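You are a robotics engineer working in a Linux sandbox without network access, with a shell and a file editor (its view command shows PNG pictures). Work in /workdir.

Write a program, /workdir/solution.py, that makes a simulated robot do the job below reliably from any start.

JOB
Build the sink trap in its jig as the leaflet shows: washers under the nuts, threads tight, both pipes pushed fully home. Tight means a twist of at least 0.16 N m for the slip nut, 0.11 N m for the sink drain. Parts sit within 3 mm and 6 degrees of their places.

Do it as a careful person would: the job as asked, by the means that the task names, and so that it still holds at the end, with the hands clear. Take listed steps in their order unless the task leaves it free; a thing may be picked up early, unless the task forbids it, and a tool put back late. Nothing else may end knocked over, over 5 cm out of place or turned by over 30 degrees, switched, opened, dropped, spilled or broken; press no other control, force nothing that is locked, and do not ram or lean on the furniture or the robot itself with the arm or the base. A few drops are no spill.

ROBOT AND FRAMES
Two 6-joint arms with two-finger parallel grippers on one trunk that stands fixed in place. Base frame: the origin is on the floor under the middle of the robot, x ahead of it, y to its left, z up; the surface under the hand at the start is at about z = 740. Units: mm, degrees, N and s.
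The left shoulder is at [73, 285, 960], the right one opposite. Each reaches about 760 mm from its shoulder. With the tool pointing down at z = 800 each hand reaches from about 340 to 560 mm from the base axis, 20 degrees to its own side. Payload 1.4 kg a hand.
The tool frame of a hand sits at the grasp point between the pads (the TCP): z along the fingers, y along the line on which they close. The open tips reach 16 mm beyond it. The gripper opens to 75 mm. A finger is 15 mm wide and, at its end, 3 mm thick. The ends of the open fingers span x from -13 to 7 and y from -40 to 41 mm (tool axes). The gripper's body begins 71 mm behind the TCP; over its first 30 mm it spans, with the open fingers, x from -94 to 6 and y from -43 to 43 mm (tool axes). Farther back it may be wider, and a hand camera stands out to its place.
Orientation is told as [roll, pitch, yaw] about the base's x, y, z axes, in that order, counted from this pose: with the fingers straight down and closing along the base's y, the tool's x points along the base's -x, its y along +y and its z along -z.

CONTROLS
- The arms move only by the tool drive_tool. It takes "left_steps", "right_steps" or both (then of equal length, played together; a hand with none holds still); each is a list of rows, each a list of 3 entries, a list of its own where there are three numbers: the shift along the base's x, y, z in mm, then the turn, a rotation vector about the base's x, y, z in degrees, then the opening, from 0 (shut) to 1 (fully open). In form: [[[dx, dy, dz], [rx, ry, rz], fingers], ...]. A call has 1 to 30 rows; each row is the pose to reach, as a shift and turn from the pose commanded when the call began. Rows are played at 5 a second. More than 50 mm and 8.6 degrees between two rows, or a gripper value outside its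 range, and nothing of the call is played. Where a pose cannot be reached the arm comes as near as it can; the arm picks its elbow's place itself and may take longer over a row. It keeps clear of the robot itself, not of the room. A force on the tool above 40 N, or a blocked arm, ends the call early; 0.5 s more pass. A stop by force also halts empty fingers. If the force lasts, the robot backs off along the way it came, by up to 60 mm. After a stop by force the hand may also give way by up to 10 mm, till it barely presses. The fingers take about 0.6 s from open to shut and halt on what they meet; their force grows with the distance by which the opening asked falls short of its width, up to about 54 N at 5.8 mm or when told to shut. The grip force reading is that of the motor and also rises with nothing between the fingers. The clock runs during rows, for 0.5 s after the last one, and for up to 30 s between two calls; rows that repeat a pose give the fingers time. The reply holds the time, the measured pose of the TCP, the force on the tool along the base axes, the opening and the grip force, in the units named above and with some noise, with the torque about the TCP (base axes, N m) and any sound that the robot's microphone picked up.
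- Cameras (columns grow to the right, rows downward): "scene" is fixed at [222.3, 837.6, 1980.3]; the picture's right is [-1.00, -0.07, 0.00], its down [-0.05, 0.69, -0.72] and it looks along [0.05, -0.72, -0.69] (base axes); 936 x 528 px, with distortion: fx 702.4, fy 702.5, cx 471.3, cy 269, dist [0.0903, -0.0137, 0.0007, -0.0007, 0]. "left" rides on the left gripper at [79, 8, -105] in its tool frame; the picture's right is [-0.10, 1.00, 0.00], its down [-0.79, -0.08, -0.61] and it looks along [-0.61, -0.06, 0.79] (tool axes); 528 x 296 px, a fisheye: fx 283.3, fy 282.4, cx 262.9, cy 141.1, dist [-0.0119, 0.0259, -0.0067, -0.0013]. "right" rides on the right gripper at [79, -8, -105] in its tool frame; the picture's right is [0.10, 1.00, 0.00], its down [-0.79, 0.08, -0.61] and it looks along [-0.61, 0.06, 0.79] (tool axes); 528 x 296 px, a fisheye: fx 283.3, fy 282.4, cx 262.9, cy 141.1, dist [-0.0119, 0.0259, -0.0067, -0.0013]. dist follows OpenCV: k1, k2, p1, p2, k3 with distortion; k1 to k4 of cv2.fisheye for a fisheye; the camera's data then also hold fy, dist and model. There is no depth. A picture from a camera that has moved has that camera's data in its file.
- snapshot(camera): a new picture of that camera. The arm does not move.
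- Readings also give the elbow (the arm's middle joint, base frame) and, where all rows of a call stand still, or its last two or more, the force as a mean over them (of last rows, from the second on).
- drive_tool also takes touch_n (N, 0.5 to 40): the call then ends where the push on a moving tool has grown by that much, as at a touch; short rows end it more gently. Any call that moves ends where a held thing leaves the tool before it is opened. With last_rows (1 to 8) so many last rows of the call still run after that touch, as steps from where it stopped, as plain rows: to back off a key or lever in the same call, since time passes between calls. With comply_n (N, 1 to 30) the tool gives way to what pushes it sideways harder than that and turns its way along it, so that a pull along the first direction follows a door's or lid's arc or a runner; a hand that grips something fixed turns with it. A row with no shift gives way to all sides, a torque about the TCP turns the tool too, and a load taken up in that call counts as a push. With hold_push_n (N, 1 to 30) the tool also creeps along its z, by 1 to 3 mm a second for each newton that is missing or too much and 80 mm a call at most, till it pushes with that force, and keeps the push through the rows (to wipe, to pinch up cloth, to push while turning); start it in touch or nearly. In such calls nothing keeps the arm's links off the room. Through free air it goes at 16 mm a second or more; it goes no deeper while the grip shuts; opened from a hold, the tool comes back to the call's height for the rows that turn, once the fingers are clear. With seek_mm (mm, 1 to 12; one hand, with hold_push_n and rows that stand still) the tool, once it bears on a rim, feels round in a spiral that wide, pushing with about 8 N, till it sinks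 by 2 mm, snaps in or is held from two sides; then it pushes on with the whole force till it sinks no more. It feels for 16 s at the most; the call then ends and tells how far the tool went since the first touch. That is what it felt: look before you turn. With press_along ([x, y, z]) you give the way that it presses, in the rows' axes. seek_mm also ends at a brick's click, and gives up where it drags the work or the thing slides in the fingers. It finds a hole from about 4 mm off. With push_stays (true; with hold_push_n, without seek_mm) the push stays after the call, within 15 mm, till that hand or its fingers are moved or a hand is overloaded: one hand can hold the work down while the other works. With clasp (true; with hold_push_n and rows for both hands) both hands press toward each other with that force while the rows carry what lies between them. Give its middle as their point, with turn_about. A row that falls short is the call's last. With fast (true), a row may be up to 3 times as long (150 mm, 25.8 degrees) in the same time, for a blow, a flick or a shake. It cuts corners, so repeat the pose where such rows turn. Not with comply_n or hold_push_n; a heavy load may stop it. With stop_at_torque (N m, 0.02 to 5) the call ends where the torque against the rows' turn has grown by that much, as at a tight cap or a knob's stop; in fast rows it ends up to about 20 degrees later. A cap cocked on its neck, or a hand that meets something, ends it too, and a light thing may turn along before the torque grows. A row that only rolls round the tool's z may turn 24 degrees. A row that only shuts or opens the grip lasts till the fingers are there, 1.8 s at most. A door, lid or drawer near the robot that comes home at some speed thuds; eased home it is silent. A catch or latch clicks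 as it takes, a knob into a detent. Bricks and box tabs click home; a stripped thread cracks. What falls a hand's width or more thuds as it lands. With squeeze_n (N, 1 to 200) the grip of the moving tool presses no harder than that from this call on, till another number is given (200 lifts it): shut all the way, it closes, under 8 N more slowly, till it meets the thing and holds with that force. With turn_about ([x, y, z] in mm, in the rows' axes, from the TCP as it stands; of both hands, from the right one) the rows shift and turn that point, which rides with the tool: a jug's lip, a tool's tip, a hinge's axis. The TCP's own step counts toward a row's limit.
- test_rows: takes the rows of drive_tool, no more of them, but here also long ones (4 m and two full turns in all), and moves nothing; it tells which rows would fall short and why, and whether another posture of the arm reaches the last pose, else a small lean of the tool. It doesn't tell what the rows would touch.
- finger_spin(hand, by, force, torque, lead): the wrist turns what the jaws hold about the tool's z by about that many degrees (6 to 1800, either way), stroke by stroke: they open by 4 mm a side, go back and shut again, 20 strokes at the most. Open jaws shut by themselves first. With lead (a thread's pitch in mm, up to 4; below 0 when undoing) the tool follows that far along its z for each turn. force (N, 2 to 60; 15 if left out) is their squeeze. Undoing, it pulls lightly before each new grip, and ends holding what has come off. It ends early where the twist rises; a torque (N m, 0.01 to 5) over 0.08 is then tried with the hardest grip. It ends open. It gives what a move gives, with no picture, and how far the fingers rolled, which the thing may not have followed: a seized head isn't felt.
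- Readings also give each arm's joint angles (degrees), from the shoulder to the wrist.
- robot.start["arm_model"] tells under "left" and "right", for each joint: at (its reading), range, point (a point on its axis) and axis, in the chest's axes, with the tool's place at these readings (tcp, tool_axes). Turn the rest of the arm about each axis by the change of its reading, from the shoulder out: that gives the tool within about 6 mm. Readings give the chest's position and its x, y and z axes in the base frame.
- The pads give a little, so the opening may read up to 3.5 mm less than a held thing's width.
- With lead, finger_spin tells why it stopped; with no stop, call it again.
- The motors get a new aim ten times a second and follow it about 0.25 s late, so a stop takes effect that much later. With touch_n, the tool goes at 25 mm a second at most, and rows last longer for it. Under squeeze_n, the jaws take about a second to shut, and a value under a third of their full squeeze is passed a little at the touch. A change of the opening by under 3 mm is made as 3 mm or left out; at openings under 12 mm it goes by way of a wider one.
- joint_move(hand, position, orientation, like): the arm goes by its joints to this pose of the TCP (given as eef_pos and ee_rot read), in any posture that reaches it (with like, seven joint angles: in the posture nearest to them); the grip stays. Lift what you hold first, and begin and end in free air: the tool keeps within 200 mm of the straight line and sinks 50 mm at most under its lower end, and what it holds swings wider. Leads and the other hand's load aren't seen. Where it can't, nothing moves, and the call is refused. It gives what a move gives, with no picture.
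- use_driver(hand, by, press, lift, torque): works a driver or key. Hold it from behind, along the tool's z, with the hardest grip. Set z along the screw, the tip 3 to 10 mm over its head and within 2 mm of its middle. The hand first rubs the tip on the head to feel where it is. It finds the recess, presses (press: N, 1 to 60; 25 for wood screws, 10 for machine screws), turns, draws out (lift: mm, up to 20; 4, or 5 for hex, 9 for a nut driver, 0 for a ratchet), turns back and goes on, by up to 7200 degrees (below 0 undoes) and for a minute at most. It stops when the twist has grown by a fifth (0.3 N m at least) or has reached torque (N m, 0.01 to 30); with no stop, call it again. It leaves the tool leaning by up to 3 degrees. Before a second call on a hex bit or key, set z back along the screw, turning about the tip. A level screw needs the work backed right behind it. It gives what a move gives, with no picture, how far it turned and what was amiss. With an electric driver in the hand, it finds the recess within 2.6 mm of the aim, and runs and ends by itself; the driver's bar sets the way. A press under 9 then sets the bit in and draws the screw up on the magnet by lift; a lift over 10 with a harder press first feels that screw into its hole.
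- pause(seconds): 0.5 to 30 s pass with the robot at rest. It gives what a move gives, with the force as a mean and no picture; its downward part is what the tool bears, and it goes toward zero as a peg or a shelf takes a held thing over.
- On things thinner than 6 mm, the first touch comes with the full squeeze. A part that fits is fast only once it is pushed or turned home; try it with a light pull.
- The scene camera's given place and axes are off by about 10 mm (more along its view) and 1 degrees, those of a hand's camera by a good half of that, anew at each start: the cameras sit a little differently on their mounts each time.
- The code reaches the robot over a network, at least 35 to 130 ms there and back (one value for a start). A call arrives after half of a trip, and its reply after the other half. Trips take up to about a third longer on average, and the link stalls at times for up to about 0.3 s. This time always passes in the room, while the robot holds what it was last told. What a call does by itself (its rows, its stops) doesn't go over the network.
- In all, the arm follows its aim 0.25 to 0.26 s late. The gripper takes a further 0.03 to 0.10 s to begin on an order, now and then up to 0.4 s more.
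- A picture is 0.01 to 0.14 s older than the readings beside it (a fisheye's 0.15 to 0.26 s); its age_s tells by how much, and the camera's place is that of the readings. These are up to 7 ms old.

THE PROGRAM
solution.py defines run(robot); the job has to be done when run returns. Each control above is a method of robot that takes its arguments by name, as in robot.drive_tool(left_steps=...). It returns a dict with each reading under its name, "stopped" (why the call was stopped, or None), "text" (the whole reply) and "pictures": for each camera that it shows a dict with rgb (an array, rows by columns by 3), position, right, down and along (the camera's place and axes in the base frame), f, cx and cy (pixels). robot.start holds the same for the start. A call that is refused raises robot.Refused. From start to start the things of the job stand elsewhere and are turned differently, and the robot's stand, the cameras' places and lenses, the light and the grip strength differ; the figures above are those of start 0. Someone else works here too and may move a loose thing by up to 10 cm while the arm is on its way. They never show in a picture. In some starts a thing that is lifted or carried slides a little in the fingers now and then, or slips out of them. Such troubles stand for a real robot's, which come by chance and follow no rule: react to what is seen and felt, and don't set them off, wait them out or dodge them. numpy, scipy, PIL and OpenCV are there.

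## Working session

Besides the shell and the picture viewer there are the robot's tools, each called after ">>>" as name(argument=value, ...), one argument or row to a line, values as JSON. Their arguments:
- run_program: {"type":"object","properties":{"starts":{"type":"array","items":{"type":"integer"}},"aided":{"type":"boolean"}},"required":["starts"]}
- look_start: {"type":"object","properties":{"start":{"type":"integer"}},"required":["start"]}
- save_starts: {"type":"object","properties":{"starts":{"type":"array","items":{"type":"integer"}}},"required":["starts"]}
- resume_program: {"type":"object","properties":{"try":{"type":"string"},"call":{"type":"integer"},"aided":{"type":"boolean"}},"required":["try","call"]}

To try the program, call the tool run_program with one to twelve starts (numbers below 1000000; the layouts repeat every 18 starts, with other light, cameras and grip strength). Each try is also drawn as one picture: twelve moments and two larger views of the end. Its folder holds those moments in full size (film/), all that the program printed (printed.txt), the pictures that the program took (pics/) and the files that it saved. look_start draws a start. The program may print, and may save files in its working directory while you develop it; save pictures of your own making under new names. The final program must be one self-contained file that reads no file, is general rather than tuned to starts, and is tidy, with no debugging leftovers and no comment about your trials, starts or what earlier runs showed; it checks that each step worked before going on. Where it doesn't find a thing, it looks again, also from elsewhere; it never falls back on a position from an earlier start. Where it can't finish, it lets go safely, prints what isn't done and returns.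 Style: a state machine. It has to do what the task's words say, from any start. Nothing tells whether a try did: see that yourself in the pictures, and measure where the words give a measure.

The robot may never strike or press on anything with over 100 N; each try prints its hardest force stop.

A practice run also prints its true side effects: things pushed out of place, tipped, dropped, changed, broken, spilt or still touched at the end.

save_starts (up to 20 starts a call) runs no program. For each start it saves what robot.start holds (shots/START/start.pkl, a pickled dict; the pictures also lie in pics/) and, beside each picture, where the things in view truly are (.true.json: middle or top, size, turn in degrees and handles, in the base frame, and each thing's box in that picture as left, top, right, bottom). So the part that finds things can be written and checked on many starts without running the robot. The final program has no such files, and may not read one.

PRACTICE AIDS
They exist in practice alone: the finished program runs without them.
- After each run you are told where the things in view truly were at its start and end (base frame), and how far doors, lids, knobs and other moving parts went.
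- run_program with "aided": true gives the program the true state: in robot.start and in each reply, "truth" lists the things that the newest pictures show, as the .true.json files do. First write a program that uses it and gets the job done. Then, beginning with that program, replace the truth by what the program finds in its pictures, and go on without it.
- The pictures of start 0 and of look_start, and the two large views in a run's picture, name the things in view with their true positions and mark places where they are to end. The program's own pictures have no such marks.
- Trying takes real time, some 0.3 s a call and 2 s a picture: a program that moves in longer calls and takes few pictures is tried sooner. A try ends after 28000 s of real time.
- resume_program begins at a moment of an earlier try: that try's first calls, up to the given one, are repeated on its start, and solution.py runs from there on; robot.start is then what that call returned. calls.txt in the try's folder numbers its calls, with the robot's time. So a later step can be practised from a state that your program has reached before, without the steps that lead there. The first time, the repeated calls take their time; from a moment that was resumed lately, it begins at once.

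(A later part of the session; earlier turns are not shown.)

```bash
cd /workdir; cat src/b_shapes.py src/c_vision.py
```

```text
# ---------------------------------------------------------------- solids
# A solid gives signed distances, points spread over its surface, and the edges that a camera
# at `eye` could see, as points with their tangents, all in its own frame.

def line_edge(a, b, step):
    a, b = np.array(a, float), np.array(b, float)
    n = max(1, int(round(norm(b - a) / step)))
    return a + (b - a) * ((np.arange(n) + 0.5) / n)[:, None], np.tile(unit(b - a), (n, 1))


def circle_edge(radius, z, step):
    a = np.linspace(0, 2 * np.pi, max(12, int(2 * np.pi * radius / step)), endpoint=False)
    c, s = np.cos(a), np.sin(a)
    return np.stack([radius * c, radius * s, z + 0 * a], 1), np.stack([-s, c, 0 * a], 1)


def join_edges(edges):
    edges = list(edges) + [(np.zeros((0, 3)), np.zeros((0, 3)))]
    return np.concatenate([e[0] for e in edges]), np.concatenate([e[1] for e in edges])


class Box:
    def __init__(self, low, high):
        low, high = np.minimum(low, high), np.maximum(low, high)
        self.middle, self.half = (low + high) / 2, (high - low) / 2

    def distance(self, P):
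        d = np.abs(P - self.middle) - self.half
        x, y, z = d[..., 0], d[..., 1], d[..., 2]
        outside = np.sqrt(np.maximum(x, 0) ** 2 + np.maximum(y, 0) ** 2 + np.maximum(z, 0) ** 2)
        return outside + np.minimum(np.maximum(np.maximum(x, y), z), 0)

    def surface(self, step):
        sides = [np.linspace(-h, h, int(2 * h / step) + 2) for h in self.half]
        P = np.stack(np.meshgrid(*sides), -1).reshape(-1, 3)
        return self.middle + P[(np.abs(P) == self.half).any(1)]

    def edges(self, eye, step):
        return join_edges([])


class Balls:
    """Rows of x, y, z and radius; only good as an obstacle."""

    def __init__(self, balls):
        self.balls = balls

    def distance(self, P):
        return (cdist(P.reshape(-1, 3), self.balls[:, :3]) - self.balls[:, 3]).min(1).reshape(P.shape[:-1])


class Lines:
    """Straight edges without a body of their own."""

    def __init__(self, *polylines):
        self.pairs = [(a, b) for line in polylines for a, b in zip(line, line[1:])]

    def distance(self, P):
        return 1e3

    def surface(self, step):
        return np.zeros((0, 3))

    def edges(self, eye, step):
        return join_edges(line_edge(a, b, step) for a, b in self.pairs)


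class Turned:
    """A solid of revolution about z; the profile runs anticlockwise in (r, z)."""
    CELL, RIM = 0.1, 12.0

    def __init__(self, profile, rings):
        self.profile, self.rings = np.array(profile, float), rings
        self.low = np.array([0.0, self.profile[:, 1].min() - self.RIM])
        self.high = self.profile.max(0) + self.RIM
        width, height = ((self.high - self.low) / self.CELL).astype(int) + 1
        whole = self.profile.copy()
        whole[whole[:, 0] == 0, 0] = -1
        mask = np.zeros((height, width), np.uint8)
        cv2.fillPoly(mask, [np.round((whole - self.low) / self.CELL).astype(np.int32)], 1)
        self.field = self.CELL * (cv2.distanceTransform(1 - mask, cv2.DIST_L2, 5)
                                  - cv2.distanceTransform(mask, cv2.DIST_L2, 5))

    def distance(self, P):
        r, z = np.hypot(P[..., 0], P[..., 1]), P[..., 2]
        rc, zc = np.minimum(r, self.high[0] - self.CELL), np.clip(z, self.low[1], self.high[1] - self.CELL)
        d = self.field[((zc - self.low[1]) / self.CELL + 0.5).astype(int), (rc / self.CELL + 0.5).astype(int)]
        return d + np.hypot(r - rc, z - zc)

    def surface(self, step):
        rings = [np.linspace(a, b, int(norm(b - a) / step) + 1, endpoint=False)
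                 for a, b in zip(self.profile, np.roll(self.profile, -1, 0))]
        return np.vstack([circle_edge(r, z, step)[0] for r, z in np.vstack(rings)])

    def edges(self, eye, step):
        edges = [circle_edge(r, z, step) for r, z in self.rings]
        away, facing = np.hypot(eye[0], eye[1]) + 1e-9, np.arctan2(eye[1], eye[0])
        for (r0, z0), (r1, z1) in zip(self.profile, np.roll(self.profile, -1, 0)):
            if z1 - z0 < 1.0:
                continue
            cosine = (r0 - (r1 - r0) / (z1 - z0) * (z0 - eye[2])) / away
            if abs(cosine) < 1:
                for a in (facing - np.arccos(cosine), facing + np.arccos(cosine)):
                    c, s = np.cos(a), np.sin(a)
                    edges.append(line_edge((r0 * c, r0 * s, z0), (r1 * c, r1 * s, z1), step))
        return join_edges(edges)


class Elbow:
    """A piece of tube bent about z, from angle 0 to `sweep`."""

    def __init__(self, bend, radius, sweep):
        self.bend, self.radius, self.sweep = bend, radius, np.radians(sweep)

    def distance(self, P):
        x, y = P[..., 0], P[..., 1]
        beyond = np.maximum(-y, y * np.cos(self.sweep) - x * np.sin(self.sweep))
        return np.maximum(np.hypot(np.hypot(x, y) - self.bend, P[..., 2]) - self.radius, beyond)

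    def surface(self, step):
        section = apply(shift(self.bend, 0, 0) @ rot_x(90), circle_edge(self.radius, 0, step)[0])
        angles = np.linspace(0, np.degrees(self.sweep), int((self.bend + self.radius) * self.sweep / step) + 2)
        return apply(rot_z(angles), section).reshape(-1, 3)

    def edges(self, eye, step):
        n = max(4, int(self.bend * self.sweep / step))
        a = (np.arange(n + 1) + 0.5) * self.sweep / (n + 1)
        out = np.stack([np.cos(a), np.sin(a), 0 * a], 1)
        u, v = out @ eye - self.bend, eye[2]
        cosine = self.radius / np.hypot(u, v)
        edges = []
        for side in (-1, 1):
            b = np.arctan2(v, u) + side * np.arccos(np.minimum(cosine, 1))
            P = out * (self.bend + self.radius * np.cos(b))[:, None] + UP * (self.radius * np.sin(b))[:, None]
            smooth = (cosine < 0.8) & (np.linalg.norm(np.gradient(P, axis=0), axis=1) < 2.5 * step)
            edges.append((P[smooth], unit(np.gradient(P, axis=0))[smooth]))
        return join_edges(edges)


class Shape:
    """Solids, each at its pose, within a bounding ball."""

    def __init__(self, solids, middle, radius, grain=0.8):
        self.solids = [s if isinstance(s, tuple) else (s, None) for s in solids]
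        self.middle, self.radius, self.grain = np.array(middle, float), radius, grain
        self.surfaces = {}

    def distance(self, P):
        d = np.full(P.shape[:-1], 1e3)
        for solid, T in self.solids:
            d = np.minimum(d, solid.distance(P if T is None else apply(inv(T), P)))
        return d

    def surface(self, step):
        if step not in self.surfaces:
            P = np.vstack([solid.surface(step) if T is None else apply(T, solid.surface(step)) for solid, T in self.solids])
            outermost = np.argsort(-np.linalg.norm(P - self.middle, axis=1))
            self.surfaces[step] = P[outermost[np.unique(np.round(P[outermost] / step), axis=0, return_index=True)[1]]]
        return self.surfaces[step]

    def edges(self, eye, step):
        edges = []
        for solid, T in self.solids:
            if T is None:
                edges.append(solid.edges(eye, step))
            else:
                P, along = solid.edges(apply(inv(T), eye), step)
                edges.append((apply(T, P), along @ T[:3, :3].T))
        return join_edges(edges)

    def hides(self, P, eye, margin=-0.25):
        """Which of the points this shape hides from the eye."""
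        ray, length = unit(eye - P), np.linalg.norm(eye - P, axis=1)
        nearest = np.einsum('ij,ij->i', self.middle - P, ray)
        chord = self.radius ** 2 - (np.sum((self.middle - P) ** 2, 1) - nearest ** 2)
        half = np.sqrt(np.maximum(chord, 0))
        t, end = np.maximum(nearest - half, 0.6), np.minimum(nearest + half, length)
        hidden = np.zeros(len(P), bool)
        live = np.flatnonzero((chord > 0) & (t < end))
        strides = np.arange(6) * self.grain
        while len(live):
            d = self.distance(P[live, None] + ray[live, None] * (t[live, None] + strides)[..., None])
            hidden[live] = d.min(1) < margin
            t[live] += strides[-1] + np.maximum(d[:, -1] - margin, self.grain)
            live = live[~hidden[live] & (t[live] < end[live])]
        return hidden


# ---------------------------------------------------------------- pictures and model fitting

class Picture:
    """One camera picture with its lens model and edge gradients."""

    def __init__(self, data):
        self.rgb = np.asarray(data['rgb'])
        self.height, self.width = self.rgb.shape[:2]
        self.focal = np.array([data['f'], data.get('fy', data['f'])], float)
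        self.centre = np.array([data['cx'], data['cy']], float)
        self.dist = np.array(data.get('dist', np.zeros(5)), float)
        self.fisheye = data.get('model') == 'fisheye'
        u, _, vt = np.linalg.svd(np.array([data['right'], data['down'], data['along']], float).T)
        self.told = shift(data['position'])
        self.told[:3, :3] = u @ vt
        self.pose = self.told
        self.free = np.zeros((self.height, self.width), bool)
        self.free[2:-2, 2:-2] = True

    def project(self, X):
        """Pixels of points given in the camera's frame."""
        k = self.dist
        if self.fisheye:
            r = np.hypot(X[..., 0], X[..., 1]) + 1e-9
            t = np.minimum(np.arctan2(r, X[..., 2]), 1.3)
            s = t * t
            scale = t * (1 + s * (k[0] + s * (k[1] + s * (k[2] + s * k[3])))) / r
            return X[..., :2] * scale[..., None] * self.focal + self.centre
        depth = np.maximum(X[..., 2], 0.4 * np.hypot(X[..., 0], X[..., 1]) + 1e-6)
        x, y = X[..., 0] / depth, X[..., 1] / depth
        s = x * x + y * y
        g = 1 + s * (k[0] + s * (k[1] + s * k[4]))
        return np.stack([x * g + 2 * k[2] * x * y + k[3] * (s + 2 * x * x),
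                         y * g + k[2] * (s + 2 * y * y) + 2 * k[3] * x * y], -1) * self.focal + self.centre

    def pixels(self, P):
        return self.project(apply(inv(self.pose), P))

    def rays(self, uv):
        """Directions, in the camera's frame, through pixels."""
        uv = np.asarray(uv, float)
        K = np.array([[self.focal[0], 0, self.centre[0]], [0, self.focal[1], self.centre[1]], [0, 0, 1]])
        undistort = cv2.fisheye.undistortPoints if self.fisheye else cv2.undistortPoints
        n = undistort(uv.reshape(-1, 1, 2), K, self.dist).reshape(uv.shape)
        return unit(np.concatenate([n, np.ones(n.shape[:-1] + (1,))], -1))

    def on_level(self, uv, z):
        ray = self.rays(uv) @ self.pose[:3, :3].T
        return self.pose[:3, 3] + ray * ((z - self.pose[2, 3]) / np.minimum(ray[..., 2], -0.02))[..., None]

    def shows(self, uv):
        i = np.round(uv).astype(int)
        return self.free[np.clip(i[..., 1], 0, self.height - 1), np.clip(i[..., 0], 0, self.width - 1)]

    def paint(self, image, corners, value):
        """Fill the place of a flat face, given in the camera's frame, in an image of this picture's size."""
        rim = np.linspace(corners, np.roll(corners, -1, 0), 7).swapaxes(0, 1).reshape(-1, 3)
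        cv2.fillPoly(image, [np.round(self.project(rim)).astype(np.int32)], value)

    @functools.lru_cache(maxsize=8)
    def gradients(self):
        """Slopes of brightness and of two colour contrasts, and the local brightness to scale them by."""
        rgb = self.rgb.astype(np.float32)
        grey = rgb.mean(2)
        colour = np.dstack([rgb[..., 0] - rgb[..., 1], 0.6 * (rgb[..., 2] - rgb[..., :2].mean(2))])
        layers = np.dstack([cv2.GaussianBlur(grey, (0, 0), 0.6), 1.6 * cv2.GaussianBlur(colour, (0, 0), 0.9)])
        return (cv2.Scharr(layers, -1, 1, 0) / 32, cv2.Scharr(layers, -1, 0, 1) / 32,
                cv2.GaussianBlur(grey, (0, 0), 4) + 0.3 * float(np.median(grey)) + 5)

    def edge_strength(self, uv, normal):
        """How strong an edge with these normals is at pixels uv (points by samples by 2)."""
        gx, gy, level = (sample(layer, uv) for layer in self.gradients())
        nx, ny = normal[:, 0, None, None], normal[:, 1, None, None]
        across, along = np.sum((gx * nx + gy * ny) ** 2, -1), np.sum((gy * nx - gx * ny) ** 2, -1)
        return np.sqrt(np.maximum(across - 2 * along, 0)), level


def sample(image, uv):
    uv = uv.astype(np.float32)
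    return cv2.remap(image, uv[..., 0], uv[..., 1], cv2.INTER_LINEAR, borderMode=cv2.BORDER_REPLICATE)


class Outline:
    """The visible edges of a shape in one picture, to be matched with the picture's edges."""
    FAINT, CLEAR = 0.012, 0.05

    def __init__(self, picture, shape, T, others=(), spacing=3.0, mask=True):
        """T is the shape's pose in the camera's frame; others are (shape, pose in that frame)."""
        self.picture = picture
        eye = inv(T)[:3, 3]
        P, along = shape.edges(eye, spacing * norm(eye - shape.middle) / picture.focal[0])
        uv = picture.project(apply(T, P))
        inside = np.all((uv > 2) & (uv < [picture.width - 3, picture.height - 3]), 1)
        self.masked = mask
        keep = (picture.shows(uv) if mask else inside) & (np.linalg.norm(np.cross(along, unit(eye - P)), axis=1) > 0.2)
        P, along = P[keep], along[keep]
        keep = ~shape.hides(P, eye)
        P, along = P[keep], along[keep]
        for other, U in others:
            keep = ~other.hides(apply(inv(U) @ T, P), inv(U)[:3, 3])
            P, along = P[keep], along[keep]
        self.points, self.along, self.count = P, along, len(P)

    def projected(self, T):
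        uv = self.picture.project(apply(T, self.points))
        d = unit(self.picture.project(apply(T, self.points + 0.1 * self.along)) - uv)
        return uv, np.stack([d[:, 1], -d[:, 0]], 1)

    def match_at(self, T, offsets):
        """Mean edge match (0 to 1) of the outline when shifted by each of the pixel offsets."""
        uv, normal = self.projected(T)
        every = max(1, self.count // 150)
        uv, normal = uv[::every, None] + offsets, normal[::every]
        strength, level = self.picture.edge_strength(uv, normal)
        match = np.clip((strength / level - 0.5 * self.FAINT) / self.CLEAR, 0, 1) ** 0.7
        return (np.where(self.picture.shows(uv), match, 0.15) if self.masked else match).mean(0)

    def seek(self, T, reach):
        """Find up to three picture edges near each outline point."""
        self.uv, self.normal = self.projected(T)
        steps = np.arange(-reach - 0.5, reach + 0.75, 0.5)
        spots = self.uv[:, None] + self.normal[:, None] * steps[:, None]
        side = np.stack([-self.normal[:, 1], self.normal[:, 0]], 1)[:, None]
        s, level = self.picture.edge_strength(spots, self.normal)
        s = (s + sum(self.picture.edge_strength(spots + k * side, self.normal)[0] for k in (-1.2, 1.2))) / 3
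        a, b, c = s[:, :-2], s[:, 1:-1], s[:, 2:]
        peak = np.where((b > a) & (b >= c), b / level[:, 1:-1], 0)
        if self.masked:
            peak *= self.picture.shows(spots[:, 1:-1])
        place = steps[1:-1] + 0.25 * (c - a) / np.maximum(2 * b - a - c, 1e-6)
        best = np.argsort(-peak, 1)[:, :3]
        peak, self.found = np.take_along_axis(peak, best, 1), np.take_along_axis(place, best, 1)
        self.worth = np.clip((peak - self.FAINT) / self.CLEAR, 0, 1) ** 0.7 * (0.4 + 0.6 * peak / (peak[:, :1] + 1e-9))

    def errors(self, T, scale):
        """Distance of each point from its best edge, and the weight of that match."""
        moved = np.sum((self.picture.project(apply(T, self.points)) - self.uv) * self.normal, 1)
        error = moved[:, None] - self.found
        weight = self.worth / (1 + (error / scale) ** 2) ** 2
        best = np.argmax(weight, 1)[:, None]
        return np.take_along_axis(error, best, 1)[:, 0], np.take_along_axis(weight, best, 1)[:, 0]

    def equations(self, T, scale):
        """Normal equations for a nudge of the shape in its own frame."""
        error, weight = self.errors(T, scale)
        X = apply(T, self.points)
        uv = self.picture.project(X)
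        slope = np.stack([np.sum((self.picture.project(X + 0.01 * e) - uv) * self.normal, 1) for e in np.eye(3)], 1)
        slope = 100 * slope @ T[:3, :3]
        J = np.hstack([slope, np.radians(np.cross(self.points, slope))])
        weight = weight / (1.3 * max(scale, 1.0)) ** 2
        return J.T @ (J * weight[:, None]), J.T @ (error * weight)

    def support(self, T):
        """Share of the outline that lies on picture edges."""
        if self.count < 8:
            return 0.0
        self.seek(T, 2)
        error, weight = self.errors(T, 1.5)
        return float(np.mean((np.abs(error) < 1.2) & (weight > 0.1)))


def fit(poses_of, outlines, spread, stages, x=None):
    """Find the numbers x, expected within `spread` of zero, for which poses_of(x) lays the outlines on the edges.

    Returns x and its information matrix.
    """
    prior = np.diag(1.0 / np.square(spread)) if np.ndim(spread) == 1 else spread
    x = np.zeros(len(prior)) if x is None else np.array(x, float)
    H = prior
    for reach in stages:
        poses = poses_of(x)
        chains = [np.zeros((6, len(x))) for _ in poses]
        for k in range(len(x)):
            for chain, T, U in zip(chains, poses, poses_of(x + 1e-3 * np.eye(len(x))[k])):
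                chain[:, k] = 1e3 * as_nudge(inv(T) @ U)
        used = [i for i, outline in enumerate(outlines) if outline.count >= 8]
        for i in used:
            outlines[i].seek(poses[i], reach)
        for scale in (0.7 * reach, 0.5 * reach, 0.4 * reach):
            H, g = prior.copy(), prior @ x
            for i in used:
                A, b = outlines[i].equations(poses[i], scale)
                H += chains[i].T @ A @ chains[i]
                g += chains[i].T @ b
            x = x - np.linalg.solve(H, g)
            poses = poses_of(x)
    return x, H


def pixel_offsets(radius, step):
    line = np.arange(-int(radius / step), int(radius / step) + 1) * step
    offsets = np.stack(np.meshgrid(line, line), -1).reshape(-1, 2).astype(float)
    return offsets[np.hypot(*offsets.T) <= radius + 1e-6]


def slid(outline, T, radius, count=1):
    """The best poses, best first, that result from sliding the outline over the picture by up to `radius` pixels."""
    offsets = pixel_offsets(radius, 1.5)
    match = outline.match_at(T, offsets) * (1 - 0.2 * (np.hypot(*offsets.T) / radius) ** 2)
    middle = outline.picture.project(apply(T, outline.points.mean(0)))
    poses = []
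    for _ in range(count):
        best = offsets[np.argmax(match)]
        match[np.hypot(*(offsets - best).T) < 5] = -1
        poses.append(swing(*outline.picture.rays(np.array([middle, middle + best]))) @ T)
    return poses
```

```bash
cd /workdir; cat src/d_hand.py src/g_models.py src/j_space.py src/k_parts.py
```

```text
# ---------------------------------------------------------------- the gripper
# Finger points are (x, u, z) in the tool's frame, with u counted outward from the pad.

FULL_OPENING = 75.0
FINGER_TIP = [(-17.6, 0.5, 1.9), (-4.4, 0.1, 14.5), (7.4, 0.5, 16.0), (6.5, 3.0, 14.5), (6.65, 7.65, -12.5)]
FINGER_EDGES = {-1: [(-46.6, 1.9, -35.6)] + FINGER_TIP + [(6.4, 23.7, -50.1), (3.8, 25.7, -63.0)],
                1: [(-55.2, 1.8, -46.2)] + FINGER_TIP + [(7.1, 24.7, -55.1), (6.8, 25.0, -62.0)]}
SLIDER_EDGES = ([(7.25, -8.0, -64.9), (7.25, -33.0, -64.9)], [(3.3, -35.3, -65.1), (1.5, -35.3, -71.7)])
FINGER_BALLS = np.array([  # x, u, z, radius
    (5.3, 1.6, 14.3, 1.7), (1.0, 1.6, 14.0, 1.7), (-3.2, 1.6, 13.3, 1.7),
    (4.8, 2.1, 9.5, 2.2), (-1.5, 2.1, 9.0, 2.2), (-7.5, 2.1, 8.0, 2.2),
    (4.3, 2.7, 3.0, 2.7), (-5.0, 2.7, 2.5, 2.7), (-14.0, 2.7, 1.5, 2.7),
    (3.6, 3.5, -5.0, 3.5), (-8.0, 3.5, -5.0, 3.5), (-19.0, 3.5, -5.5, 3.5),
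    (2.5, 4.6, -15.0, 4.7), (-11.0, 4.6, -15.0, 4.7), (-25.0, 4.6, -15.0, 4.7),
    (0.5, 7.0, -27.0, 7.5), (-16.0, 7.0, -27.0, 7.5), (-32.0, 7.0, -27.0, 7.5),
    (-2.0, 10.5, -41.0, 10.5), (-21.0, 10.5, -41.0, 10.5), (-40.0, 10.5, -41.0, 10.5),
    (-3.0, 14.0, -57.0, 14.0), (-29.0, 14.0, -57.0, 14.0), (-55.0, 14.0, -57.0, 14.0), (-78.0, 13.0, -68.0, 15.0)])
BODY_BALLS = np.array([(x, y, -78.0, 17.0) for x in (-82, -56, -30, -4) for y in (-32, -11, 11, 32)]
                      + [(-44, 0, -105, 36), (-44, 0, -135, 36), (15, 0, -118, 15), (42, 0, -118, 14), (62, 0, -116, 14)])


def finger_points(points, side, finger, opening):
    P = np.array(points, float)
    P[..., 1] = side * finger * (P[..., 1] + opening / 2)
    return P


def nominal_seat(side):
    """The hand camera's pose in the tool's frame, as designed."""
    return shift(79, -8 * side, -105) @ rot_z(90 - 5.6 * side) @ rot_x(-37.75)


def finger_shape(side, opening):
    lines = [finger_points(FINGER_EDGES[finger], side, finger, opening) for finger in (-1, 1)]
    lines += [finger_points(edge, side, -1, opening) for edge in SLIDER_EDGES]
    return Shape([Lines(*map(list, lines))], (0, 0, -20), 1.0)


def hand_blocks(side, opening):
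    """Corners of convex blocks that cover what the hand's own camera sees of it."""
    blocks = [[(x, y, z) for x in (-94, 9) for y in (-47, 47) for z in (-71, -100)],
              finger_points([(x, u, z) for x in (-15, 7.5) for u in (-35.5, 25) for z in (-64.8, -80)], side, -1, opening),
              finger_points([(x, u, z) for x in (-94, -70) for u in (-35.5, 25) for z in (-64.8, -80)], side, 1, opening)]
    for finger, edge in FINGER_EDGES.items():
        blocks.append(finger_points(FINGER_TIP, side, finger, opening))
        upper = edge[:2] + edge[5:] + [(-70, 2, -63), (-70, 25, -63), (7, 25, -72), (7, 3, -63)]
        blocks.append(finger_points(upper, side, finger, opening))
    return [np.array(block, float) for block in blocks]


@functools.lru_cache(maxsize=200)
def hand_balls(side, opening):
    """Balls (x, y, z, radius) that cover the gripper and its camera."""
    fingers = [finger_points(FINGER_BALLS, side, finger, opening) for finger in (-1, 1)]
    return np.vstack(fingers + [BODY_BALLS, [(83, -8 * side, -110, 24)]])


# ---------------------------------------------------------------- the jig and the parts
# Each part's frame has z up as it is assembled, and its origin at its lowest point.

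def rectangle(x0, x1, y0, y1, z):
    return [(x0, y0, z), (x1, y0, z), (x1, y1, z), (x0, y1, z), (x0, y0, z)]


def jig_shape():
    """The jig, with x from SINK to WALL and its labels toward -y."""
    plate, wall, cheek = 10.1, 85.8, 76.5
    solids, lines = [Box((-110, -60, 0), (110, 60, plate))], [rectangle(-110, 110, -60, 60, z) for z in (0, plate)]
    for s in (-1, 1):
        solids += [Box((s * 58.1, -32, plate), (s * 78.2, 32, wall - 1.7)), Box((s * 61, -32, plate), (s * 78.2, 32, wall))]
        lines += [rectangle(s * 19.8, s * 60.6, -53, -38.1, plate), rectangle(s * 61, s * 78.2, -32, 32, wall),
                  [(s * 78.2, -32, plate), (s * 78.2, 32, plate)]]
        for u in (-1, 1):
            solids.append(Box((s * 31.15, u * 17.9, plate), (s * 78.2, u * 32, cheek - 1.7)))
            lines += [[(s * 78.2, u * 32, wall), (s * 78.2, u * 32, plate), (s * 31.15, u * 32, plate),
                       (s * 31.15, u * 32, cheek), (s * 58.1, u * 32, cheek)],
                      [(s * 31.15, u * 32, plate), (s * 31.15, u * 17.9, plate), (s * 31.15, u * 17.9, cheek - 2.9)],
                      [(s * 31.15, u * 32, cheek), (s * 31.15, u * 20.8, cheek)]]
    return Shape(solids + [Lines(*lines)], (0, 0, 30), 130, 1.5)


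def turned_shape(profile, rings):
    profile = np.array(profile, float)
    (radius, top), bottom = profile.max(0), profile[:, 1].min()
    return Shape([Turned(profile, profile[rings])], (0, 0, (top + bottom) / 2), np.hypot(radius, (top - bottom) / 2) + 1, 0.6)


def bend_leg(length):
    profile = [(14, 0), (17.5, 0), (17.5, length - 30), (21.5, length - 28), (21.5, length), (20, length),
               (20, length - 3), (16.2, length - 3.1), (16.2, length - 26), (14, length - 26)]
    return Turned(profile, profile[3:6])


def pipe(length):
    return Turned([(14, 0), (16, 0), (16, length), (14, length)], [(16, length), (14, length)])


JIG = jig_shape()
BEND = Shape([(Elbow(40, 17.5, 180), shift(0, 0, 57.5) @ rot_x(-90)), (bend_leg(72.5), shift(-40, 0, 57.5)),
              (bend_leg(52.5), shift(40, 0, 57.5))], (0, 0, 70), 90)
WALL_ARM = Shape([(pipe(45), shift(0, 0, 45) @ rot_x(180)), (Elbow(30, 16, 90), shift(30, 0, 45) @ rot_x(90) @ rot_z(90)),
                  (pipe(125), shift(30, 0, 75) @ rot_y(90))], (70, 0, 50), 105)
TAILPIECE = turned_shape([(14, 0), (16, 0), (16, 85), (14, 85)], [0, 1, 2, 3])
NUT = turned_shape([(22, 0), (25.5, 0), (25.5, 18), (24.5, 20), (16.85, 20), (16.85, 16.6), (22, 16.6)], [0, 1, 3, 4, 5])
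DRAIN = turned_shape([(16.5, 0), (20, 0), (20, 37), (29, 37), (29, 39), (18, 39), (16.5, 36.5)], [0, 1, 3, 4, 5])
FLANGE = turned_shape([(16.8, 0), (29, 0), (29, 6.7), (25.2, 11.7), (21.5, 16), (16.8, 16)], [0, 1, 2, 5])
WASHER = turned_shape([(16.5, 0), (18.1, 0), (19, 9.8), (16.5, 9.8)], [1, 2, 3])
GASKET = turned_shape([(10.6, 0), (13, 0), (13, 7.3), (16, 7.3), (16, 9.8), (10.6, 9.8)], [1, 3, 4, 5])
STRAINER = turned_shape([(0, 0), (16.5, 0), (16.5, 12), (21, 12), (21, 13.5), (3, 13.5), (3, 21), (6.3, 21), (6.3, 31.5),
                         (4.3, 33.5), (0, 33.5)], [1, 4, 7, 9])
BOARD = Shape([Box((-110, -67.5, 0), (110, 67.5, 14)), Lines(*[rectangle(-110, 110, -67.5, 67.5, z) for z in (0, 14)])],
              (0, 0, 7), 130, 1.5)
PEGS = Shape([(Turned([(0, 14), (r, 14), (r, top), (0, top)], []), shift(x, y, 0))
              for x, y, r, top in ((-75, -35, 17, 22), (-5, -35, 17, 22), (65, -35, 14, 22), (-75, 30, 13, 34))], (0, 0, 20), 110)
LEAFLET = Shape([(Box((-225, 0, 0), (225, 150, 340)), rot_x(-30))], (0, 150, 110), 300, 3.0)
LEAFLET_FACE = apply(rot_x(-33), [(-222, 0, 0), (222, 0, 0), (222, 0, 340), (-222, 0, 340)])
JIG_LABELS = [np.array(rectangle(s * 17, s * 64, -56, -35, 10)[:4], float) for s in (-1, 1)]


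# ---------------------------------------------------------------- keeping clear of things

FAR, ROOMY = 40.0, 22.0
LEVERS = np.radians([650.0, 600.0, 450.0, 260.0, 200.0, 110.0])  # mm that the hand moves for a degree of each joint
LINK_BALLS = {1: [(0, 0, 80, 42), (0, 0, 140, 40), (0, 0, 200, 40), (0, 0, 264, 46)],
              2: [(-45, 0, 55, 40), (-60, 0, 105, 36), (-60, 0, 150, 36), (-60, 0, 195, 36), (-60, 0, 245, 46)],
              3: [(0, 0, 37, 40), (0, 0, 74, 46)]}
TRUNK = Thing('trunk', Shape([Box((-70, -420, 825), (147, 420, 890)), Box((-90, -45, 890), (0, 45, 1600))], (0, 0, 900), 700, 5.0),
              pose=IDENTITY)


def moved_balls(T, balls):
    balls = np.asarray(balls, float)
    P = apply(T, balls[:, :3])
    return np.concatenate([P, np.broadcast_to(balls[:, 3:], P.shape[:-1] + (1,))], -1)


def load_balls(thing, hold):
    """Balls that cover a thing held at pose `hold` in the tool's frame."""
    P = thing.shape.surface(14.0 if thing.shape.radius > 40 else 10.0)
    return moved_balls(hold, np.hstack([P, np.ones((len(P), 1))]))


def tool_balls(arm, opening=None):
    """Balls, in the tool's frame, that cover the hand and what it holds now."""
    balls = hand_balls(arm.side, arm.opening if opening is None else opening)
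    return balls if arm.held is None else np.vstack([balls, load_balls(arm.held, arm.hold)])


def arm_balls(arm, q, on_tool):
    """The balls of the links, then those on the tool, in the base frame, for true joint angles q."""
    F = arm.links.frames(q)
    return np.concatenate([moved_balls(F[k], balls) for k, balls in LINK_BALLS.items()] + [moved_balls(F[-1], on_tool)], -2)


def ball_thing(balls):
    middle = balls[:, :3].mean(0)
    radius = np.max(np.linalg.norm(balls[:, :3] - middle, axis=1) + balls[:, 3])
    return Thing('arm', Shape([Balls(balls)], middle, radius, 2.0), pose=IDENTITY)


def ball_things(balls):
    """An arm's balls as two obstacles: its links and its hand."""
    return [ball_thing(group) for group in np.split(balls, [sum(map(len, LINK_BALLS.values()))])]


def gaps(balls, things):
    """The least distance, up to FAR, from each set of balls to the table and the things."""
    P, r = balls[..., :3], balls[..., 3]
    gap = np.minimum(P[..., 2] - TABLE_Z - r, FAR)
    for thing in things:
        near = np.linalg.norm(P - thing.middle, axis=-1) - r < thing.shape.radius + FAR
        if near.any():
            gap[near] = np.minimum(gap[near], thing.distance(P[near]) - r[near])
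    return gap.min(-1)


def ball_gap(some, others):
    some, others = some.reshape(-1, 4), others.reshape(-1, 4)
    return (cdist(some[:, :3], others[:, :3]) - some[:, 3:] - others[:, 3]).min()


def travel(a, b):
    """A measure, in mm, of the way between two sets of joint angles."""
    return np.linalg.norm((np.asarray(b) - a) * LEVERS, axis=-1)


def cheapest_route(start, moves, is_goal, effort=4000):
    """Best-first search that tests a move only once it looks best. Returns the moves' details, or None.

    moves(state) yields (cost, estimate of the rest, next state, test); test() gives None or (further cost, detail).
    """
    order = itertools.count()
    heap, reached = [(0.0, next(order), 0.0, start, None, [])], set()
    while heap and effort > 0:
        estimate, _, cost, state, test, route = heapq.heappop(heap)
        if state in reached:
            continue
        if test is not None:
            effort -= 1
            result = test()
            if result is not None:
                heapq.heappush(heap, (estimate + result[0], next(order), cost + result[0], state, None, route + [result[1]]))
        elif is_goal(state):
            return route
        else:
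            reached.add(state)
            for step, rest, following, test in moves(state):
                heapq.heappush(heap, (cost + step + rest, next(order), cost + step, following, test, route))
    return None


def find_path(arm, start, goal, on_tool, things, chance):
    """Joint angles to pass through from start to goal, with room to spare except close to the two ends."""
    ends = np.array([start, goal])
    tight = gaps(arm_balls(arm, ends, on_tool), things) - 1.5
    tools = arm.links.tool(ends)
    backed = [shift(0, 0, up) @ tools @ shift(0, 0, -back) for up, back in ((50, 0), (0, 50), (40, 40), (110, 0), (80, 60), (170, 50))]
    homes = [[q[0], *HOME[1:]] for q in ends] + [[q[0], -25, 90, *q[3:]] for q in ends]
    centres = np.vstack([ends, homes])
    scattered = centres[chance.integers(len(centres), size=60)] + chance.normal(size=(60, 6)) * [15, 15, 15, 20, 20, 30]
    vias = np.vstack([arm.links.joints(np.vstack(backed)), homes, scattered])
    vias = vias[joint_margin(vias) > 3]
    nodes = np.vstack([ends, vias[gaps(arm_balls(arm, vias, on_tool), things) > ROOMY + 5]])

    def test(i, j):
        Q = np.linspace(nodes[i], nodes[j], int(travel(nodes[i], nodes[j]) / 12) + 2)
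        needed = np.minimum(ROOMY, np.min([gap + 0.08 * travel(end, Q) for gap, end in zip(tight, ends)], 0))
        return (0.0, nodes[j]) if np.all(gaps(arm_balls(arm, Q, on_tool), things) > needed) else None

    def moves(i):
        for j, (step, rest) in enumerate(zip(travel(nodes[i], nodes), travel(nodes[1], nodes))):
            yield step + 40, rest, j, functools.partial(test, i, j)

    return cheapest_route(0, moves, lambda i: i == 1, 300)


def outward(azimuth, tilt, roll=0.0):
    """Orientation of a tool that leans from straight down toward an azimuth."""
    return rot_z(azimuth) @ rot_y(-np.asarray(tilt, float)) @ TOOL_DOWN @ rot_z(roll)


def viewpoints(arm, target, near, far, dip, chance, count=2500):
    """True joint angles at which the camera sees a target `dip` degrees beyond the fingertips, and their ranges."""
    R = outward(heading(target - arm.links.base) + chance.uniform(-55, 55, count), chance.uniform(-25, 45, count),
                chance.uniform(-45, 45, count))
    ranges = chance.uniform(near, far, count)
    seen = apply(arm.seat @ rot_x(dip), ranges[:, None] * UP)
    Q = arm.links.joints(shift(target) @ R @ shift(-seen))
    usable = joint_margin(Q) > 4
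    return Q[usable], ranges[usable]


# ---------------------------------------------------------------- the parts, how they can be held and where they go

CORNER, TIP, PAD = (4.0, 0, 12.5), (1.5, 0, 10.5), (-1.0, 0, 6.0)  # points of the finger pads, in the tool's frame
SINK_MOUTH, WALL_MOUTH = np.array([-40.0, 0, 130.0]), np.array([40.0, 0, 110.0])  # in the bend's frame
SOCKET_DEPTH = 26.0


class Part(Thing):
    """A part of the trap. It is gripped across its round stretches: (frame with z along the axis, width, pad point, cost)."""

    def __init__(self, name, shape, colour, weight, tilts, stretches, is_round=True, squeeze=200.0, passable=True):
        super().__init__(name, shape, colour, tilts, is_round)
        self.weight, self.squeeze, self.passable, self.fitted = weight, squeeze, passable, False
        self.leeway = 1.6 if passable else 0.8
        self.spins = rot_z(np.arange(0.0, 360.0, 10.0 if is_round else 360.0))
        leans = np.arange(-180.0, 180.0, 7.5 if is_round else 15.0)
        turns = outward(*[a.ravel() for a in np.meshgrid([0.0] if is_round else np.arange(0.0, 360.0, 15.0), leans)])
        grips = np.vstack([frame @ turns @ shift(-np.array(pad)) for frame, width, pad, cost in stretches])
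        widths, costs = np.repeat([(width, cost) for frame, width, pad, cost in stretches], len(turns), 0).T
        free = np.zeros(len(grips), bool)
        for width, side in itertools.product(set(widths), (-1, 1)):
            balls = moved_balls(grips[widths == width], hand_balls(side, width + 4))
            free[widths == width] = ((shape.distance(balls[..., :3]) - balls[..., 3]).min(1) > 0.8) & (free[widths == width] | (side < 0))
        self.grips, self.widths, self.grip_costs = grips[free], widths[free], costs[free]

    def goes(self, base, place, way=(0, 0, -1), entry=10.0, mouth=(0, 0, 0), stroke=0.0):
        """It belongs at `place` in the frame of `base`, and goes in for `entry` mm along `way`, in its own frame.

        mouth is its point that has to be watched; a screw needs room for a stroke of so many degrees.
        """
        self.base, self.place, self.way, self.entry, self.run = base, place, np.array(way, float), entry, entry + 14.0
        self.mouth, self.stroke = np.array(mouth, float), stroke
        return self

    def goal(self):
        """Its pose in the finished trap."""
        return (self.base.goal() if isinstance(self.base, Part) and not self.base.fitted else self.base.pose) @ self.place


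def make_parts(jig):
    """The parts in the leaflet's order."""
    def at(z, x=0.0):
        return shift(x, 0, z)

    bend = Part('trap bend', BEND, WHITE, 0.8, (87, -87), is_round=False,
                stretches=[(at(117, -40), 43, PAD, 0), (at(97, 40), 43, PAD, 0), (at(80, -40), 35, PAD, 0), (at(66, 40), 35, PAD, 5)])
    bend.goes(jig, at(11.7), entry=60, mouth=(0, 0, 75))
    washers = [Part('slip washer', WASHER, BLUE, 0.0, (0,), [(at(7.5), 38, CORNER, 0)], squeeze=5.0, passable=False)
               .goes(bend, shift(mouth - 3 * UP), entry=3) for mouth in (SINK_MOUTH, WALL_MOUTH)]
    nuts = [Part('slip nut', NUT, WHITE, 0.1, (0, 180, 90), [(at(11), 51, TIP, 0)])
            .goes(bend, shift(mouth - 4 * UP), entry=11, stroke=50) for mouth in (SINK_MOUTH, WALL_MOUTH)]
    tailpiece = Part('tailpiece', TAILPIECE, CHROME, 0.6, (90, 79, 0), [(at(z), 32, PAD, 0) for z in (12, 30, 55, 72)])
    tailpiece.goes(bend, shift(SINK_MOUTH - SOCKET_DEPTH * UP), entry=SOCKET_DEPTH + 16)
    arm = Part('wall arm', WALL_ARM, WHITE, 0.5, (-90, 90), is_round=False,
               stretches=[(at(47), 32, TIP, 0)] + [(at(75, x) @ rot_y(90), 32, PAD, 0.1 * x) for x in (45, 85, 125)])
    arm.goes(bend, shift(WALL_MOUTH - SOCKET_DEPTH * UP), entry=SOCKET_DEPTH + 16)
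    flange = Part('wall flange', FLANGE, CHROME, 0.3, (0, 180), [(at(6.3), 58, CORNER, 10), (at(3.5), 58, PAD, 0)])
    flange.goes(arm, at(75, 130.5) @ rot_y(-90), way=(0, 0, 1), entry=40.5, mouth=(0, 0, 16))
    gasket = Part('gasket', GASKET, RED, 0.0, (0, 180), [(at(8.5), 32, CORNER, 0)], squeeze=5.0, passable=False)
    gasket.goes(tailpiece, at(85 - 7.3), entry=7.3)
    drain = Part('sink drain', DRAIN, CHROME, 0.6, (0, 180, 76), [(at(38), 58, PAD, 0), (at(14), 40, PAD, 20)])
    drain.goes(tailpiece, at(85 - 3), entry=7, stroke=50)
    strainer = Part('strainer', STRAINER, CHROME, 0.2, (0, 35, 69), [(at(27), 12.6, TIP, 0)], passable=False)
    strainer.goes(drain, at(39 - 12), entry=12)
    return [bend, *washers, *nuts, tailpiece, arm, flange, gasket, drain, strainer]
```

```bash
cd /workdir; cat src/m_bench.py
```

```text
# ---------------------------------------------------------------- the bench: what stands where, and getting about

BALL_POINTS = np.vstack([np.eye(3), -np.eye(3)])
PARKED = HOME + [-30.0, 0, 0, 0, 0, 0]


class Bench:
    def __init__(self, robot):
        self.arms = []
        self.arms += [Arm(robot, 'left', self.arms), Arm(robot, 'right', self.arms)]
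        self.chance = np.random.default_rng(0)
        self.jig = Thing('jig', JIG, BROWN, is_round=False)
        self.leaflet = Thing('leaflet', LEAFLET)
        self.board = Thing('peg board', BOARD, WOOD, is_round=False)
        self.pegs = Thing('pegs', PEGS)
        self.unseen = Thing('whatever stands on the table', Shape([Box((-2000, -2000, 0), (2000, 2000, 75))], (0, 0, 0), 3000),
                            pose=shift(0, 0, TABLE_Z))
        self.parts = make_parts(self.jig)
        self.bare_spots = np.zeros((0, 3))
        self.sightings, self.pictures = [], []

    def things(self, *without):
        """All that stands on the table at a known place."""
        without += tuple(arm.held for arm in self.arms)
        return [thing for thing in [self.jig, self.leaflet, self.board, self.pegs, self.unseen] + self.parts
                if thing.pose is not None and thing not in without]

    def obstacles(self, arm, *without, as_parked=False):
        """What an arm has to keep clear of; as_parked takes the other arm to be out of the way if its hand is empty."""
        other = arm.other
        if as_parked and other.held is None:
            return self.things(*without) + [TRUNK] + self.parked_arm(other)
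        return self.things(*without) + [TRUNK] + ball_things(arm_balls(other, other.joints(), tool_balls(other)))

    @functools.lru_cache(maxsize=None)
    def parked_arm(self, arm):
        return ball_things(arm_balls(arm, PARKED, hand_balls(arm.side, FULL_OPENING)))

    @functools.lru_cache(maxsize=None)
    def meeting_places(self, arm, count=30000):
        """Poses of the tool, between the two arms, in which it could hold out a part, with their costs."""
        tools = shift(self.chance.uniform([260, -170, 880], [520, 170, 1130], (count, 3)))
        tools[:, :3, :3] = Rotation.from_quat(self.chance.normal(size=(count, 4))).as_matrix()
        costs = posture_cost(arm.links.joints(tools), 10)
        usable = np.flatnonzero(costs < 28)[:2500]
        return tools[usable], costs[usable]

    def free_spots(self, part, aside, count=8):
        """Places on the bare table, spread out and near the robot, where a part could be put down."""
        spots, others = self.bare_spots, self.things(part)
        room = np.min([other.distance(spots + 8 * UP) - (70 if other is self.jig else 35) for other in others + [TRUNK]], 0)
        ranges = np.array([np.linalg.norm((spots - arm.links.base)[:, :2], axis=1) for arm in self.arms])
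        costs = np.where(room > part.shape.radius, np.abs(ranges - 420).min(0) + (0.2 if aside else 1) * ranges.max(0), np.inf)
        chosen = []
        while len(chosen) < count and np.isfinite(costs).any():
            chosen.append(spots[np.argmin(costs)])
            costs[np.linalg.norm(spots - chosen[-1], axis=1) < 75] = np.inf
        return chosen

    def room(self, arm, q, as_parked=False):
        return gaps(arm_balls(arm, q, tool_balls(arm)), self.obstacles(arm, as_parked=as_parked))

    # -- moving

    def go(self, arm, q):
        """Take an arm through free air to true joint angles."""
        arm.drift = np.zeros(6)
        for _ in range(3):
            path = find_path(arm, arm.joints(), q, tool_balls(arm), self.obstacles(arm), self.chance)
            if path is not None:
                break
        else:
            raise Trouble('there is no free way for the %s arm' % arm.name)
        for via in path:
            before = arm.q
            if arm.follow(arm.eased(arm.q, arm.readings_for(via)), rest=int(via is path[-1])):
                raise Trouble('the %s arm was stopped on its way' % arm.name)
        arm.learn_lag(np.abs(arm.q - before) > 3)
        if not arm.in_step and self.room(arm, q) > 30:
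            arm.jump(arm.q)

    def park(self, arm):
        if arm.held is None and travel(arm.joints(), PARKED) > 60:
            self.go(arm, PARKED)

    # -- looking

    def look(self, arm):
        picture = arm.look()
        self.label(picture)
        self.pictures = self.pictures[-70:] + [picture]
        return picture

    def screens(self, arm, *without):
        """What may hide things from an arm's camera."""
        other, camera = arm.other, (arm.tool() @ arm.seat)[:3, 3]
        hand = moved_balls(other.tool(), hand_balls(other.side, other.opening)) + [0, 0, 0, 3.0]
        things = self.things(self.unseen, self.leaflet, self.pegs, *without) + [ball_thing(hand)]
        return [thing for thing in things if norm(thing.middle - camera) < thing.shape.radius + 260]

    def label(self, picture):
        """Class a picture's pixels by colour, leaving out the white of the leaflet, the jig's labels and the robot."""
        picture.kind = colours(picture)
        into, other = inv(picture.pose), picture.arm.other
        for thing, faces in ((self.jig, JIG_LABELS), (self.leaflet, [LEAFLET_FACE])):
            for face in faces if thing.pose is not None else ():
                picture.paint(picture.kind, apply(into @ thing.pose, face), UNKNOWN)
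        balls = moved_balls(into, arm_balls(other, other.true_joints(picture.other_q), hand_balls(other.side, FULL_OPENING)))
        for ball in balls[balls[:, 2] > 2 * balls[:, 3]]:
            radius = 1.15 * picture.focal[0] * ball[3] / norm(ball[:3])
            cv2.circle(picture.kind, np.round(picture.project(ball[:3])).astype(int), int(radius) + 2, UNKNOWN, -1)

    def recalibrate(self):
        self.jig.pose = calibrate(self.arms, self.sightings, self.jig.pose)
        for picture in self.pictures:
            picture.place()

    def best_view(self, arm, Q, costs, target):
        """The cheapest of the viewpoints that has room and a free line of sight, with its cost."""
        for batch in np.array_split(np.argsort(costs)[:400], 16):
            for i in batch[self.room(arm, Q[batch], True) > ROOMY + 8] if len(batch) else ():
                eye = (arm.links.tool(Q[i]) @ arm.seat)[:3, 3]
                sight = np.linspace(target + 35 * unit(eye - target), eye, 40)
                if all(thing.distance(sight).min() > 9 for thing in self.things(self.unseen) if norm(thing.middle - target) > 30):
                    return costs[i], arm, Q[i]
        return np.inf, arm, None

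    def look_at(self, target, arms=None, seen=(), near=170.0):
        """Take a close picture of a point, from a side from which the pictures `seen` do not show it."""
        options = []
        for arm in arms or self.arms:
            Q, ranges = viewpoints(arm, target, near, near + 280, 8, self.chance)
            sides = unit((arm.links.tool(Q) @ arm.seat)[:, :3, 3] - target)
            costs = ranges + 0.1 * travel(arm.q, Q) + 150 * np.maximum(0.6 - sides[:, 2], 0)
            for picture in seen:
                costs += 500 * np.maximum(0.55 - np.linalg.norm(sides - unit(picture.pose[:3, 3] - target), axis=1), 0)
            options.append(self.best_view(arm, Q, costs, target))
        _, arm, q = min(options, key=lambda option: option[0])
        if q is None:
            return None
        self.park(arm.other)
        self.go(arm, q)
        return self.look(arm)

    def sweep(self, look):
        """Swing each arm over the table, high up, taking pictures."""
        for arm in self.arms:
            self.park(arm.other)
            for k, azimuth in enumerate(range(-40 if arm.side < 0 else -100, 61, 20)):
                q = np.array([azimuth, -16, 112, 62, 90, 0.0] if k % 2 else [azimuth, 0, 103, 84, 90, 0.0])
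                if self.room(arm, q) > ROOMY + 5:
                    self.go(arm, q)
                    look(arm)

    # -- the jig and the arms' calibration

    def find_jig(self):
        for arm in self.arms:
            if seat_camera(arm, [p for p in self.pictures if p.arm is arm]) < 0.7:
                raise Trouble('the %s camera does not show its own fingers' % arm.name)
        for picture in self.pictures:
            picture.place()
        found = [(*search_jig(picture), picture) for picture in self.pictures]
        support, sighting, picture = max(found, key=lambda one: one[0])
        if support < 0.62:
            raise Trouble('the jig was not found')
        self.jig.pose = picture.pose @ sighting.T
        self.sightings = [sighting for support, sighting, picture in found
                          if support > 0.62 and norm((picture.pose @ sighting.T - self.jig.pose)[:3, 3]) < 90]
        self.recalibrate()
        for picture in self.pictures:
            self.label(picture)
        self.leaflet.pose = find_leaflet(self.calibrated_pictures(), self.jig.pose)

    def calibrated_pictures(self):
        return [p for p in self.pictures if any(sighting.arm is p.arm for sighting in self.sightings)]

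    def study_jig(self, arm, count=7):
        """Look at the jig in postures that differ as much as they can, to learn how the arm stands."""
        self.park(arm.other)
        target = self.jig.middle
        Q, ranges = viewpoints(arm, target, 230, 640, 14, self.chance, 8000)
        for _ in range(count if len(Q) else 0):
            used = [sighting.q for sighting in self.sightings if sighting.arm is arm] + [arm.q]
            q = self.best_view(arm, Q, 0.25 * ranges - cdist(Q * [1.5, 1.5, 1.5, 1, 1, 1], np.multiply(used, [1.5, 1.5, 1.5, 1, 1, 1])).min(1), target)[2]
            if q is None:
                break
            self.go(arm, q)
            picture = self.look(arm)
            T = inv(picture.pose) @ self.jig.pose
            outline = Outline(picture, JIG, T, spacing=5)
            guesses = [(U, ((8, 6, 4), (3, 2))) for U in slid(outline, T, 40 if len(used) < 4 else 15, 2)] if outline.count > 30 else []
            support, sighting = sight_jig(picture, guesses)
            if support < 0.62:
                support, sighting = search_jig(picture)
            if support > 0.62:
                self.sightings.append(sighting)
                self.jig.pose = calibrate(self.arms, self.sightings, self.jig.pose)

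    # -- the parts

    def find_board(self, pictures):
        """Find the peg board, whose pegs face the same way as the jig's labels."""
        self.identify([self.board], pictures)
        if self.board.pose is not None:
            self.pegs.pose = self.board.pose @ rot_z(0 if self.board.pose[:3, 0] @ self.jig.pose[:3, 0] > 0 else 180)

    def note_bare_table(self, pictures):
        view = TopView(pictures, TABLE, self.jig.pose, 0, 150)
        bare = cv2.erode((view.map > 0).astype(np.uint8), np.ones((31, 31), np.uint8), borderValue=0) > 0
        self.bare_spots = view.points[::7, ::7][bare[::7, ::7]]

    def level_for(self, thing, point):
        """The height over the table at which a thing would rest at this point: on a peg, the board or the jig's plate."""
        bases = [(self.pegs, 22.0)] * (thing.colour in (BLUE, RED)) + [(self.board, 14.0), (self.jig, 10.1)]
        for base, height in bases:
            if base in self.things(thing) and base.distance(np.array([[point[0], point[1], TABLE_Z + height - 3]]))[0] < 0:
                return height
        return 0.0

    def top_view(self, pictures, colour):
        view = TopView(pictures, colour, self.jig.pose, 20 if colour in (BLUE, RED) else 15, 330)
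        for thing in self.things(self.unseen, self.jig, self.board, self.pegs):
            view.erase(thing, 8)
        return view

    def judge(self, thing, guess, pictures, reach=20.0, least=0.25):
        """Fit a loose thing from a guess. Its score suffers if it would hover, or sink into something."""
        others = self.things(self.unseen, self.leaflet, thing)
        score, pose = locate(thing, guess, pictures, [other for other in others if other is not self.pegs], reach, least)
        skin = apply(pose, thing.shape.surface(3.0))
        gap = gaps(np.hstack([skin, 0 * skin[:, :1]]), others)
        return score - 0.015 * max(abs(gap) - 5, 0), pose

    def grounded(self, thing, pose):
        """A fitted pose set right in tilt and height, as far as the thing evidently lies flat on something."""
        middle, up = apply(pose, thing.shape.middle), pose[2, :3]
        for tilt in thing.tilts:
            normal = rot_x(tilt)[2, :3]
            if thing.is_round:
                normal = apply(rot_z(heading(up) - heading(normal)), normal)
            if angle_between(up, normal) < 6:
                pose = about(middle, swing(pose[:3, :3] @ normal, UP)) @ pose
                break
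        skin = apply(pose, thing.shape.surface(1.5))
        lowest = skin[skin[:, 2] < skin[:, 2].min() + 0.7].mean(0)
        drop = skin[:, 2].min() - TABLE_Z - self.level_for(thing, lowest)
        return shift(0, 0, -drop * (abs(drop) < 10)) @ pose

    def polish(self, thing, score, pose, pictures):
        """Try to better a weak fit by starting again from poses near it."""
        for _ in range(30):
            if score > 0.72:
                break
            jolt = nudge(self.chance.normal(size=6) * [4, 4, 3, 12, 12, 15] * self.chance.uniform(0.3, 1.3))
            guess = about(apply(pose, thing.shape.middle), jolt) @ pose
            score, pose = max((score, pose), self.judge(thing, guess, pictures, 12.0), key=lambda fitted: fitted[0])
        return score, pose

    def identify(self, wanted, pictures):
        """Set the poses of those wanted things that the pictures show."""
        views, found = {colour: self.top_view(pictures, colour) for colour in {thing.colour for thing in wanted}}, []
        for kind in {thing.shape: thing for thing in wanted}.values():
            for tilt in kind.tilts:
                for guess in views[kind.colour].places_for(kind, tilt, 2 if kind.shape.radius > 60 else 3 + len(wanted)):
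                    score, pose = self.judge(kind, shift(0, 0, self.level_for(kind, apply(guess, kind.shape.middle))) @ guess, pictures)
                    found.append((score - 0.04 * (tilt != kind.tilts[0]), pose, kind.shape))

        def is_vacant(pose, shape):
            return all(np.mean(part.distance(apply(pose, shape.surface(8.0))) < 6) < 0.25 for part in self.parts if part in self.things())

        tried = []
        for score, pose, shape in sorted(found, key=lambda one: -one[0]):
            thing = next((thing for thing in wanted if thing.shape is shape and thing.pose is None), None)
            if thing and score > 0.25 and tried.count(shape) < 4 and is_vacant(pose, shape):
                tried.append(shape)
                if shape.radius < 60:
                    score, pose = self.polish(thing, score, pose, pictures)
                if score > (0.52 if shape.radius < 60 else 0.45):
                    thing.pose = self.grounded(thing, pose)

    def look_closer(self, pictures, times):
        """Take close pictures of whatever the pictures show that is not accounted for. Returns them."""
        view, taken = self.top_view(pictures, NEUTRAL), []
        disc = stencil(plane_grid(*[np.arange(-17, 18)] * 2, 0).reshape(-1, 3)[:, :2] * 0.9, view.CELL, 12)
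        spots = [T[:3, 3] + 18 * UP for score, T in view.best_places(lambda yaw: disc, [0], 12, 42) if score > 0.22]
        for spot in sorted(spots, key=lambda spot: -spot[1]):
            near = [p for p in taken if norm(p.pose[:3, 3] - spot) < 260 and p.shows(p.pixels(spot + 25 * BALL_POINTS)).all()]
            for _ in range(times - len(near)):
                picture = self.look_at(spot, seen=near)
                if picture is not None:
                    near.append(picture)
                    taken.append(picture)
        return taken
```

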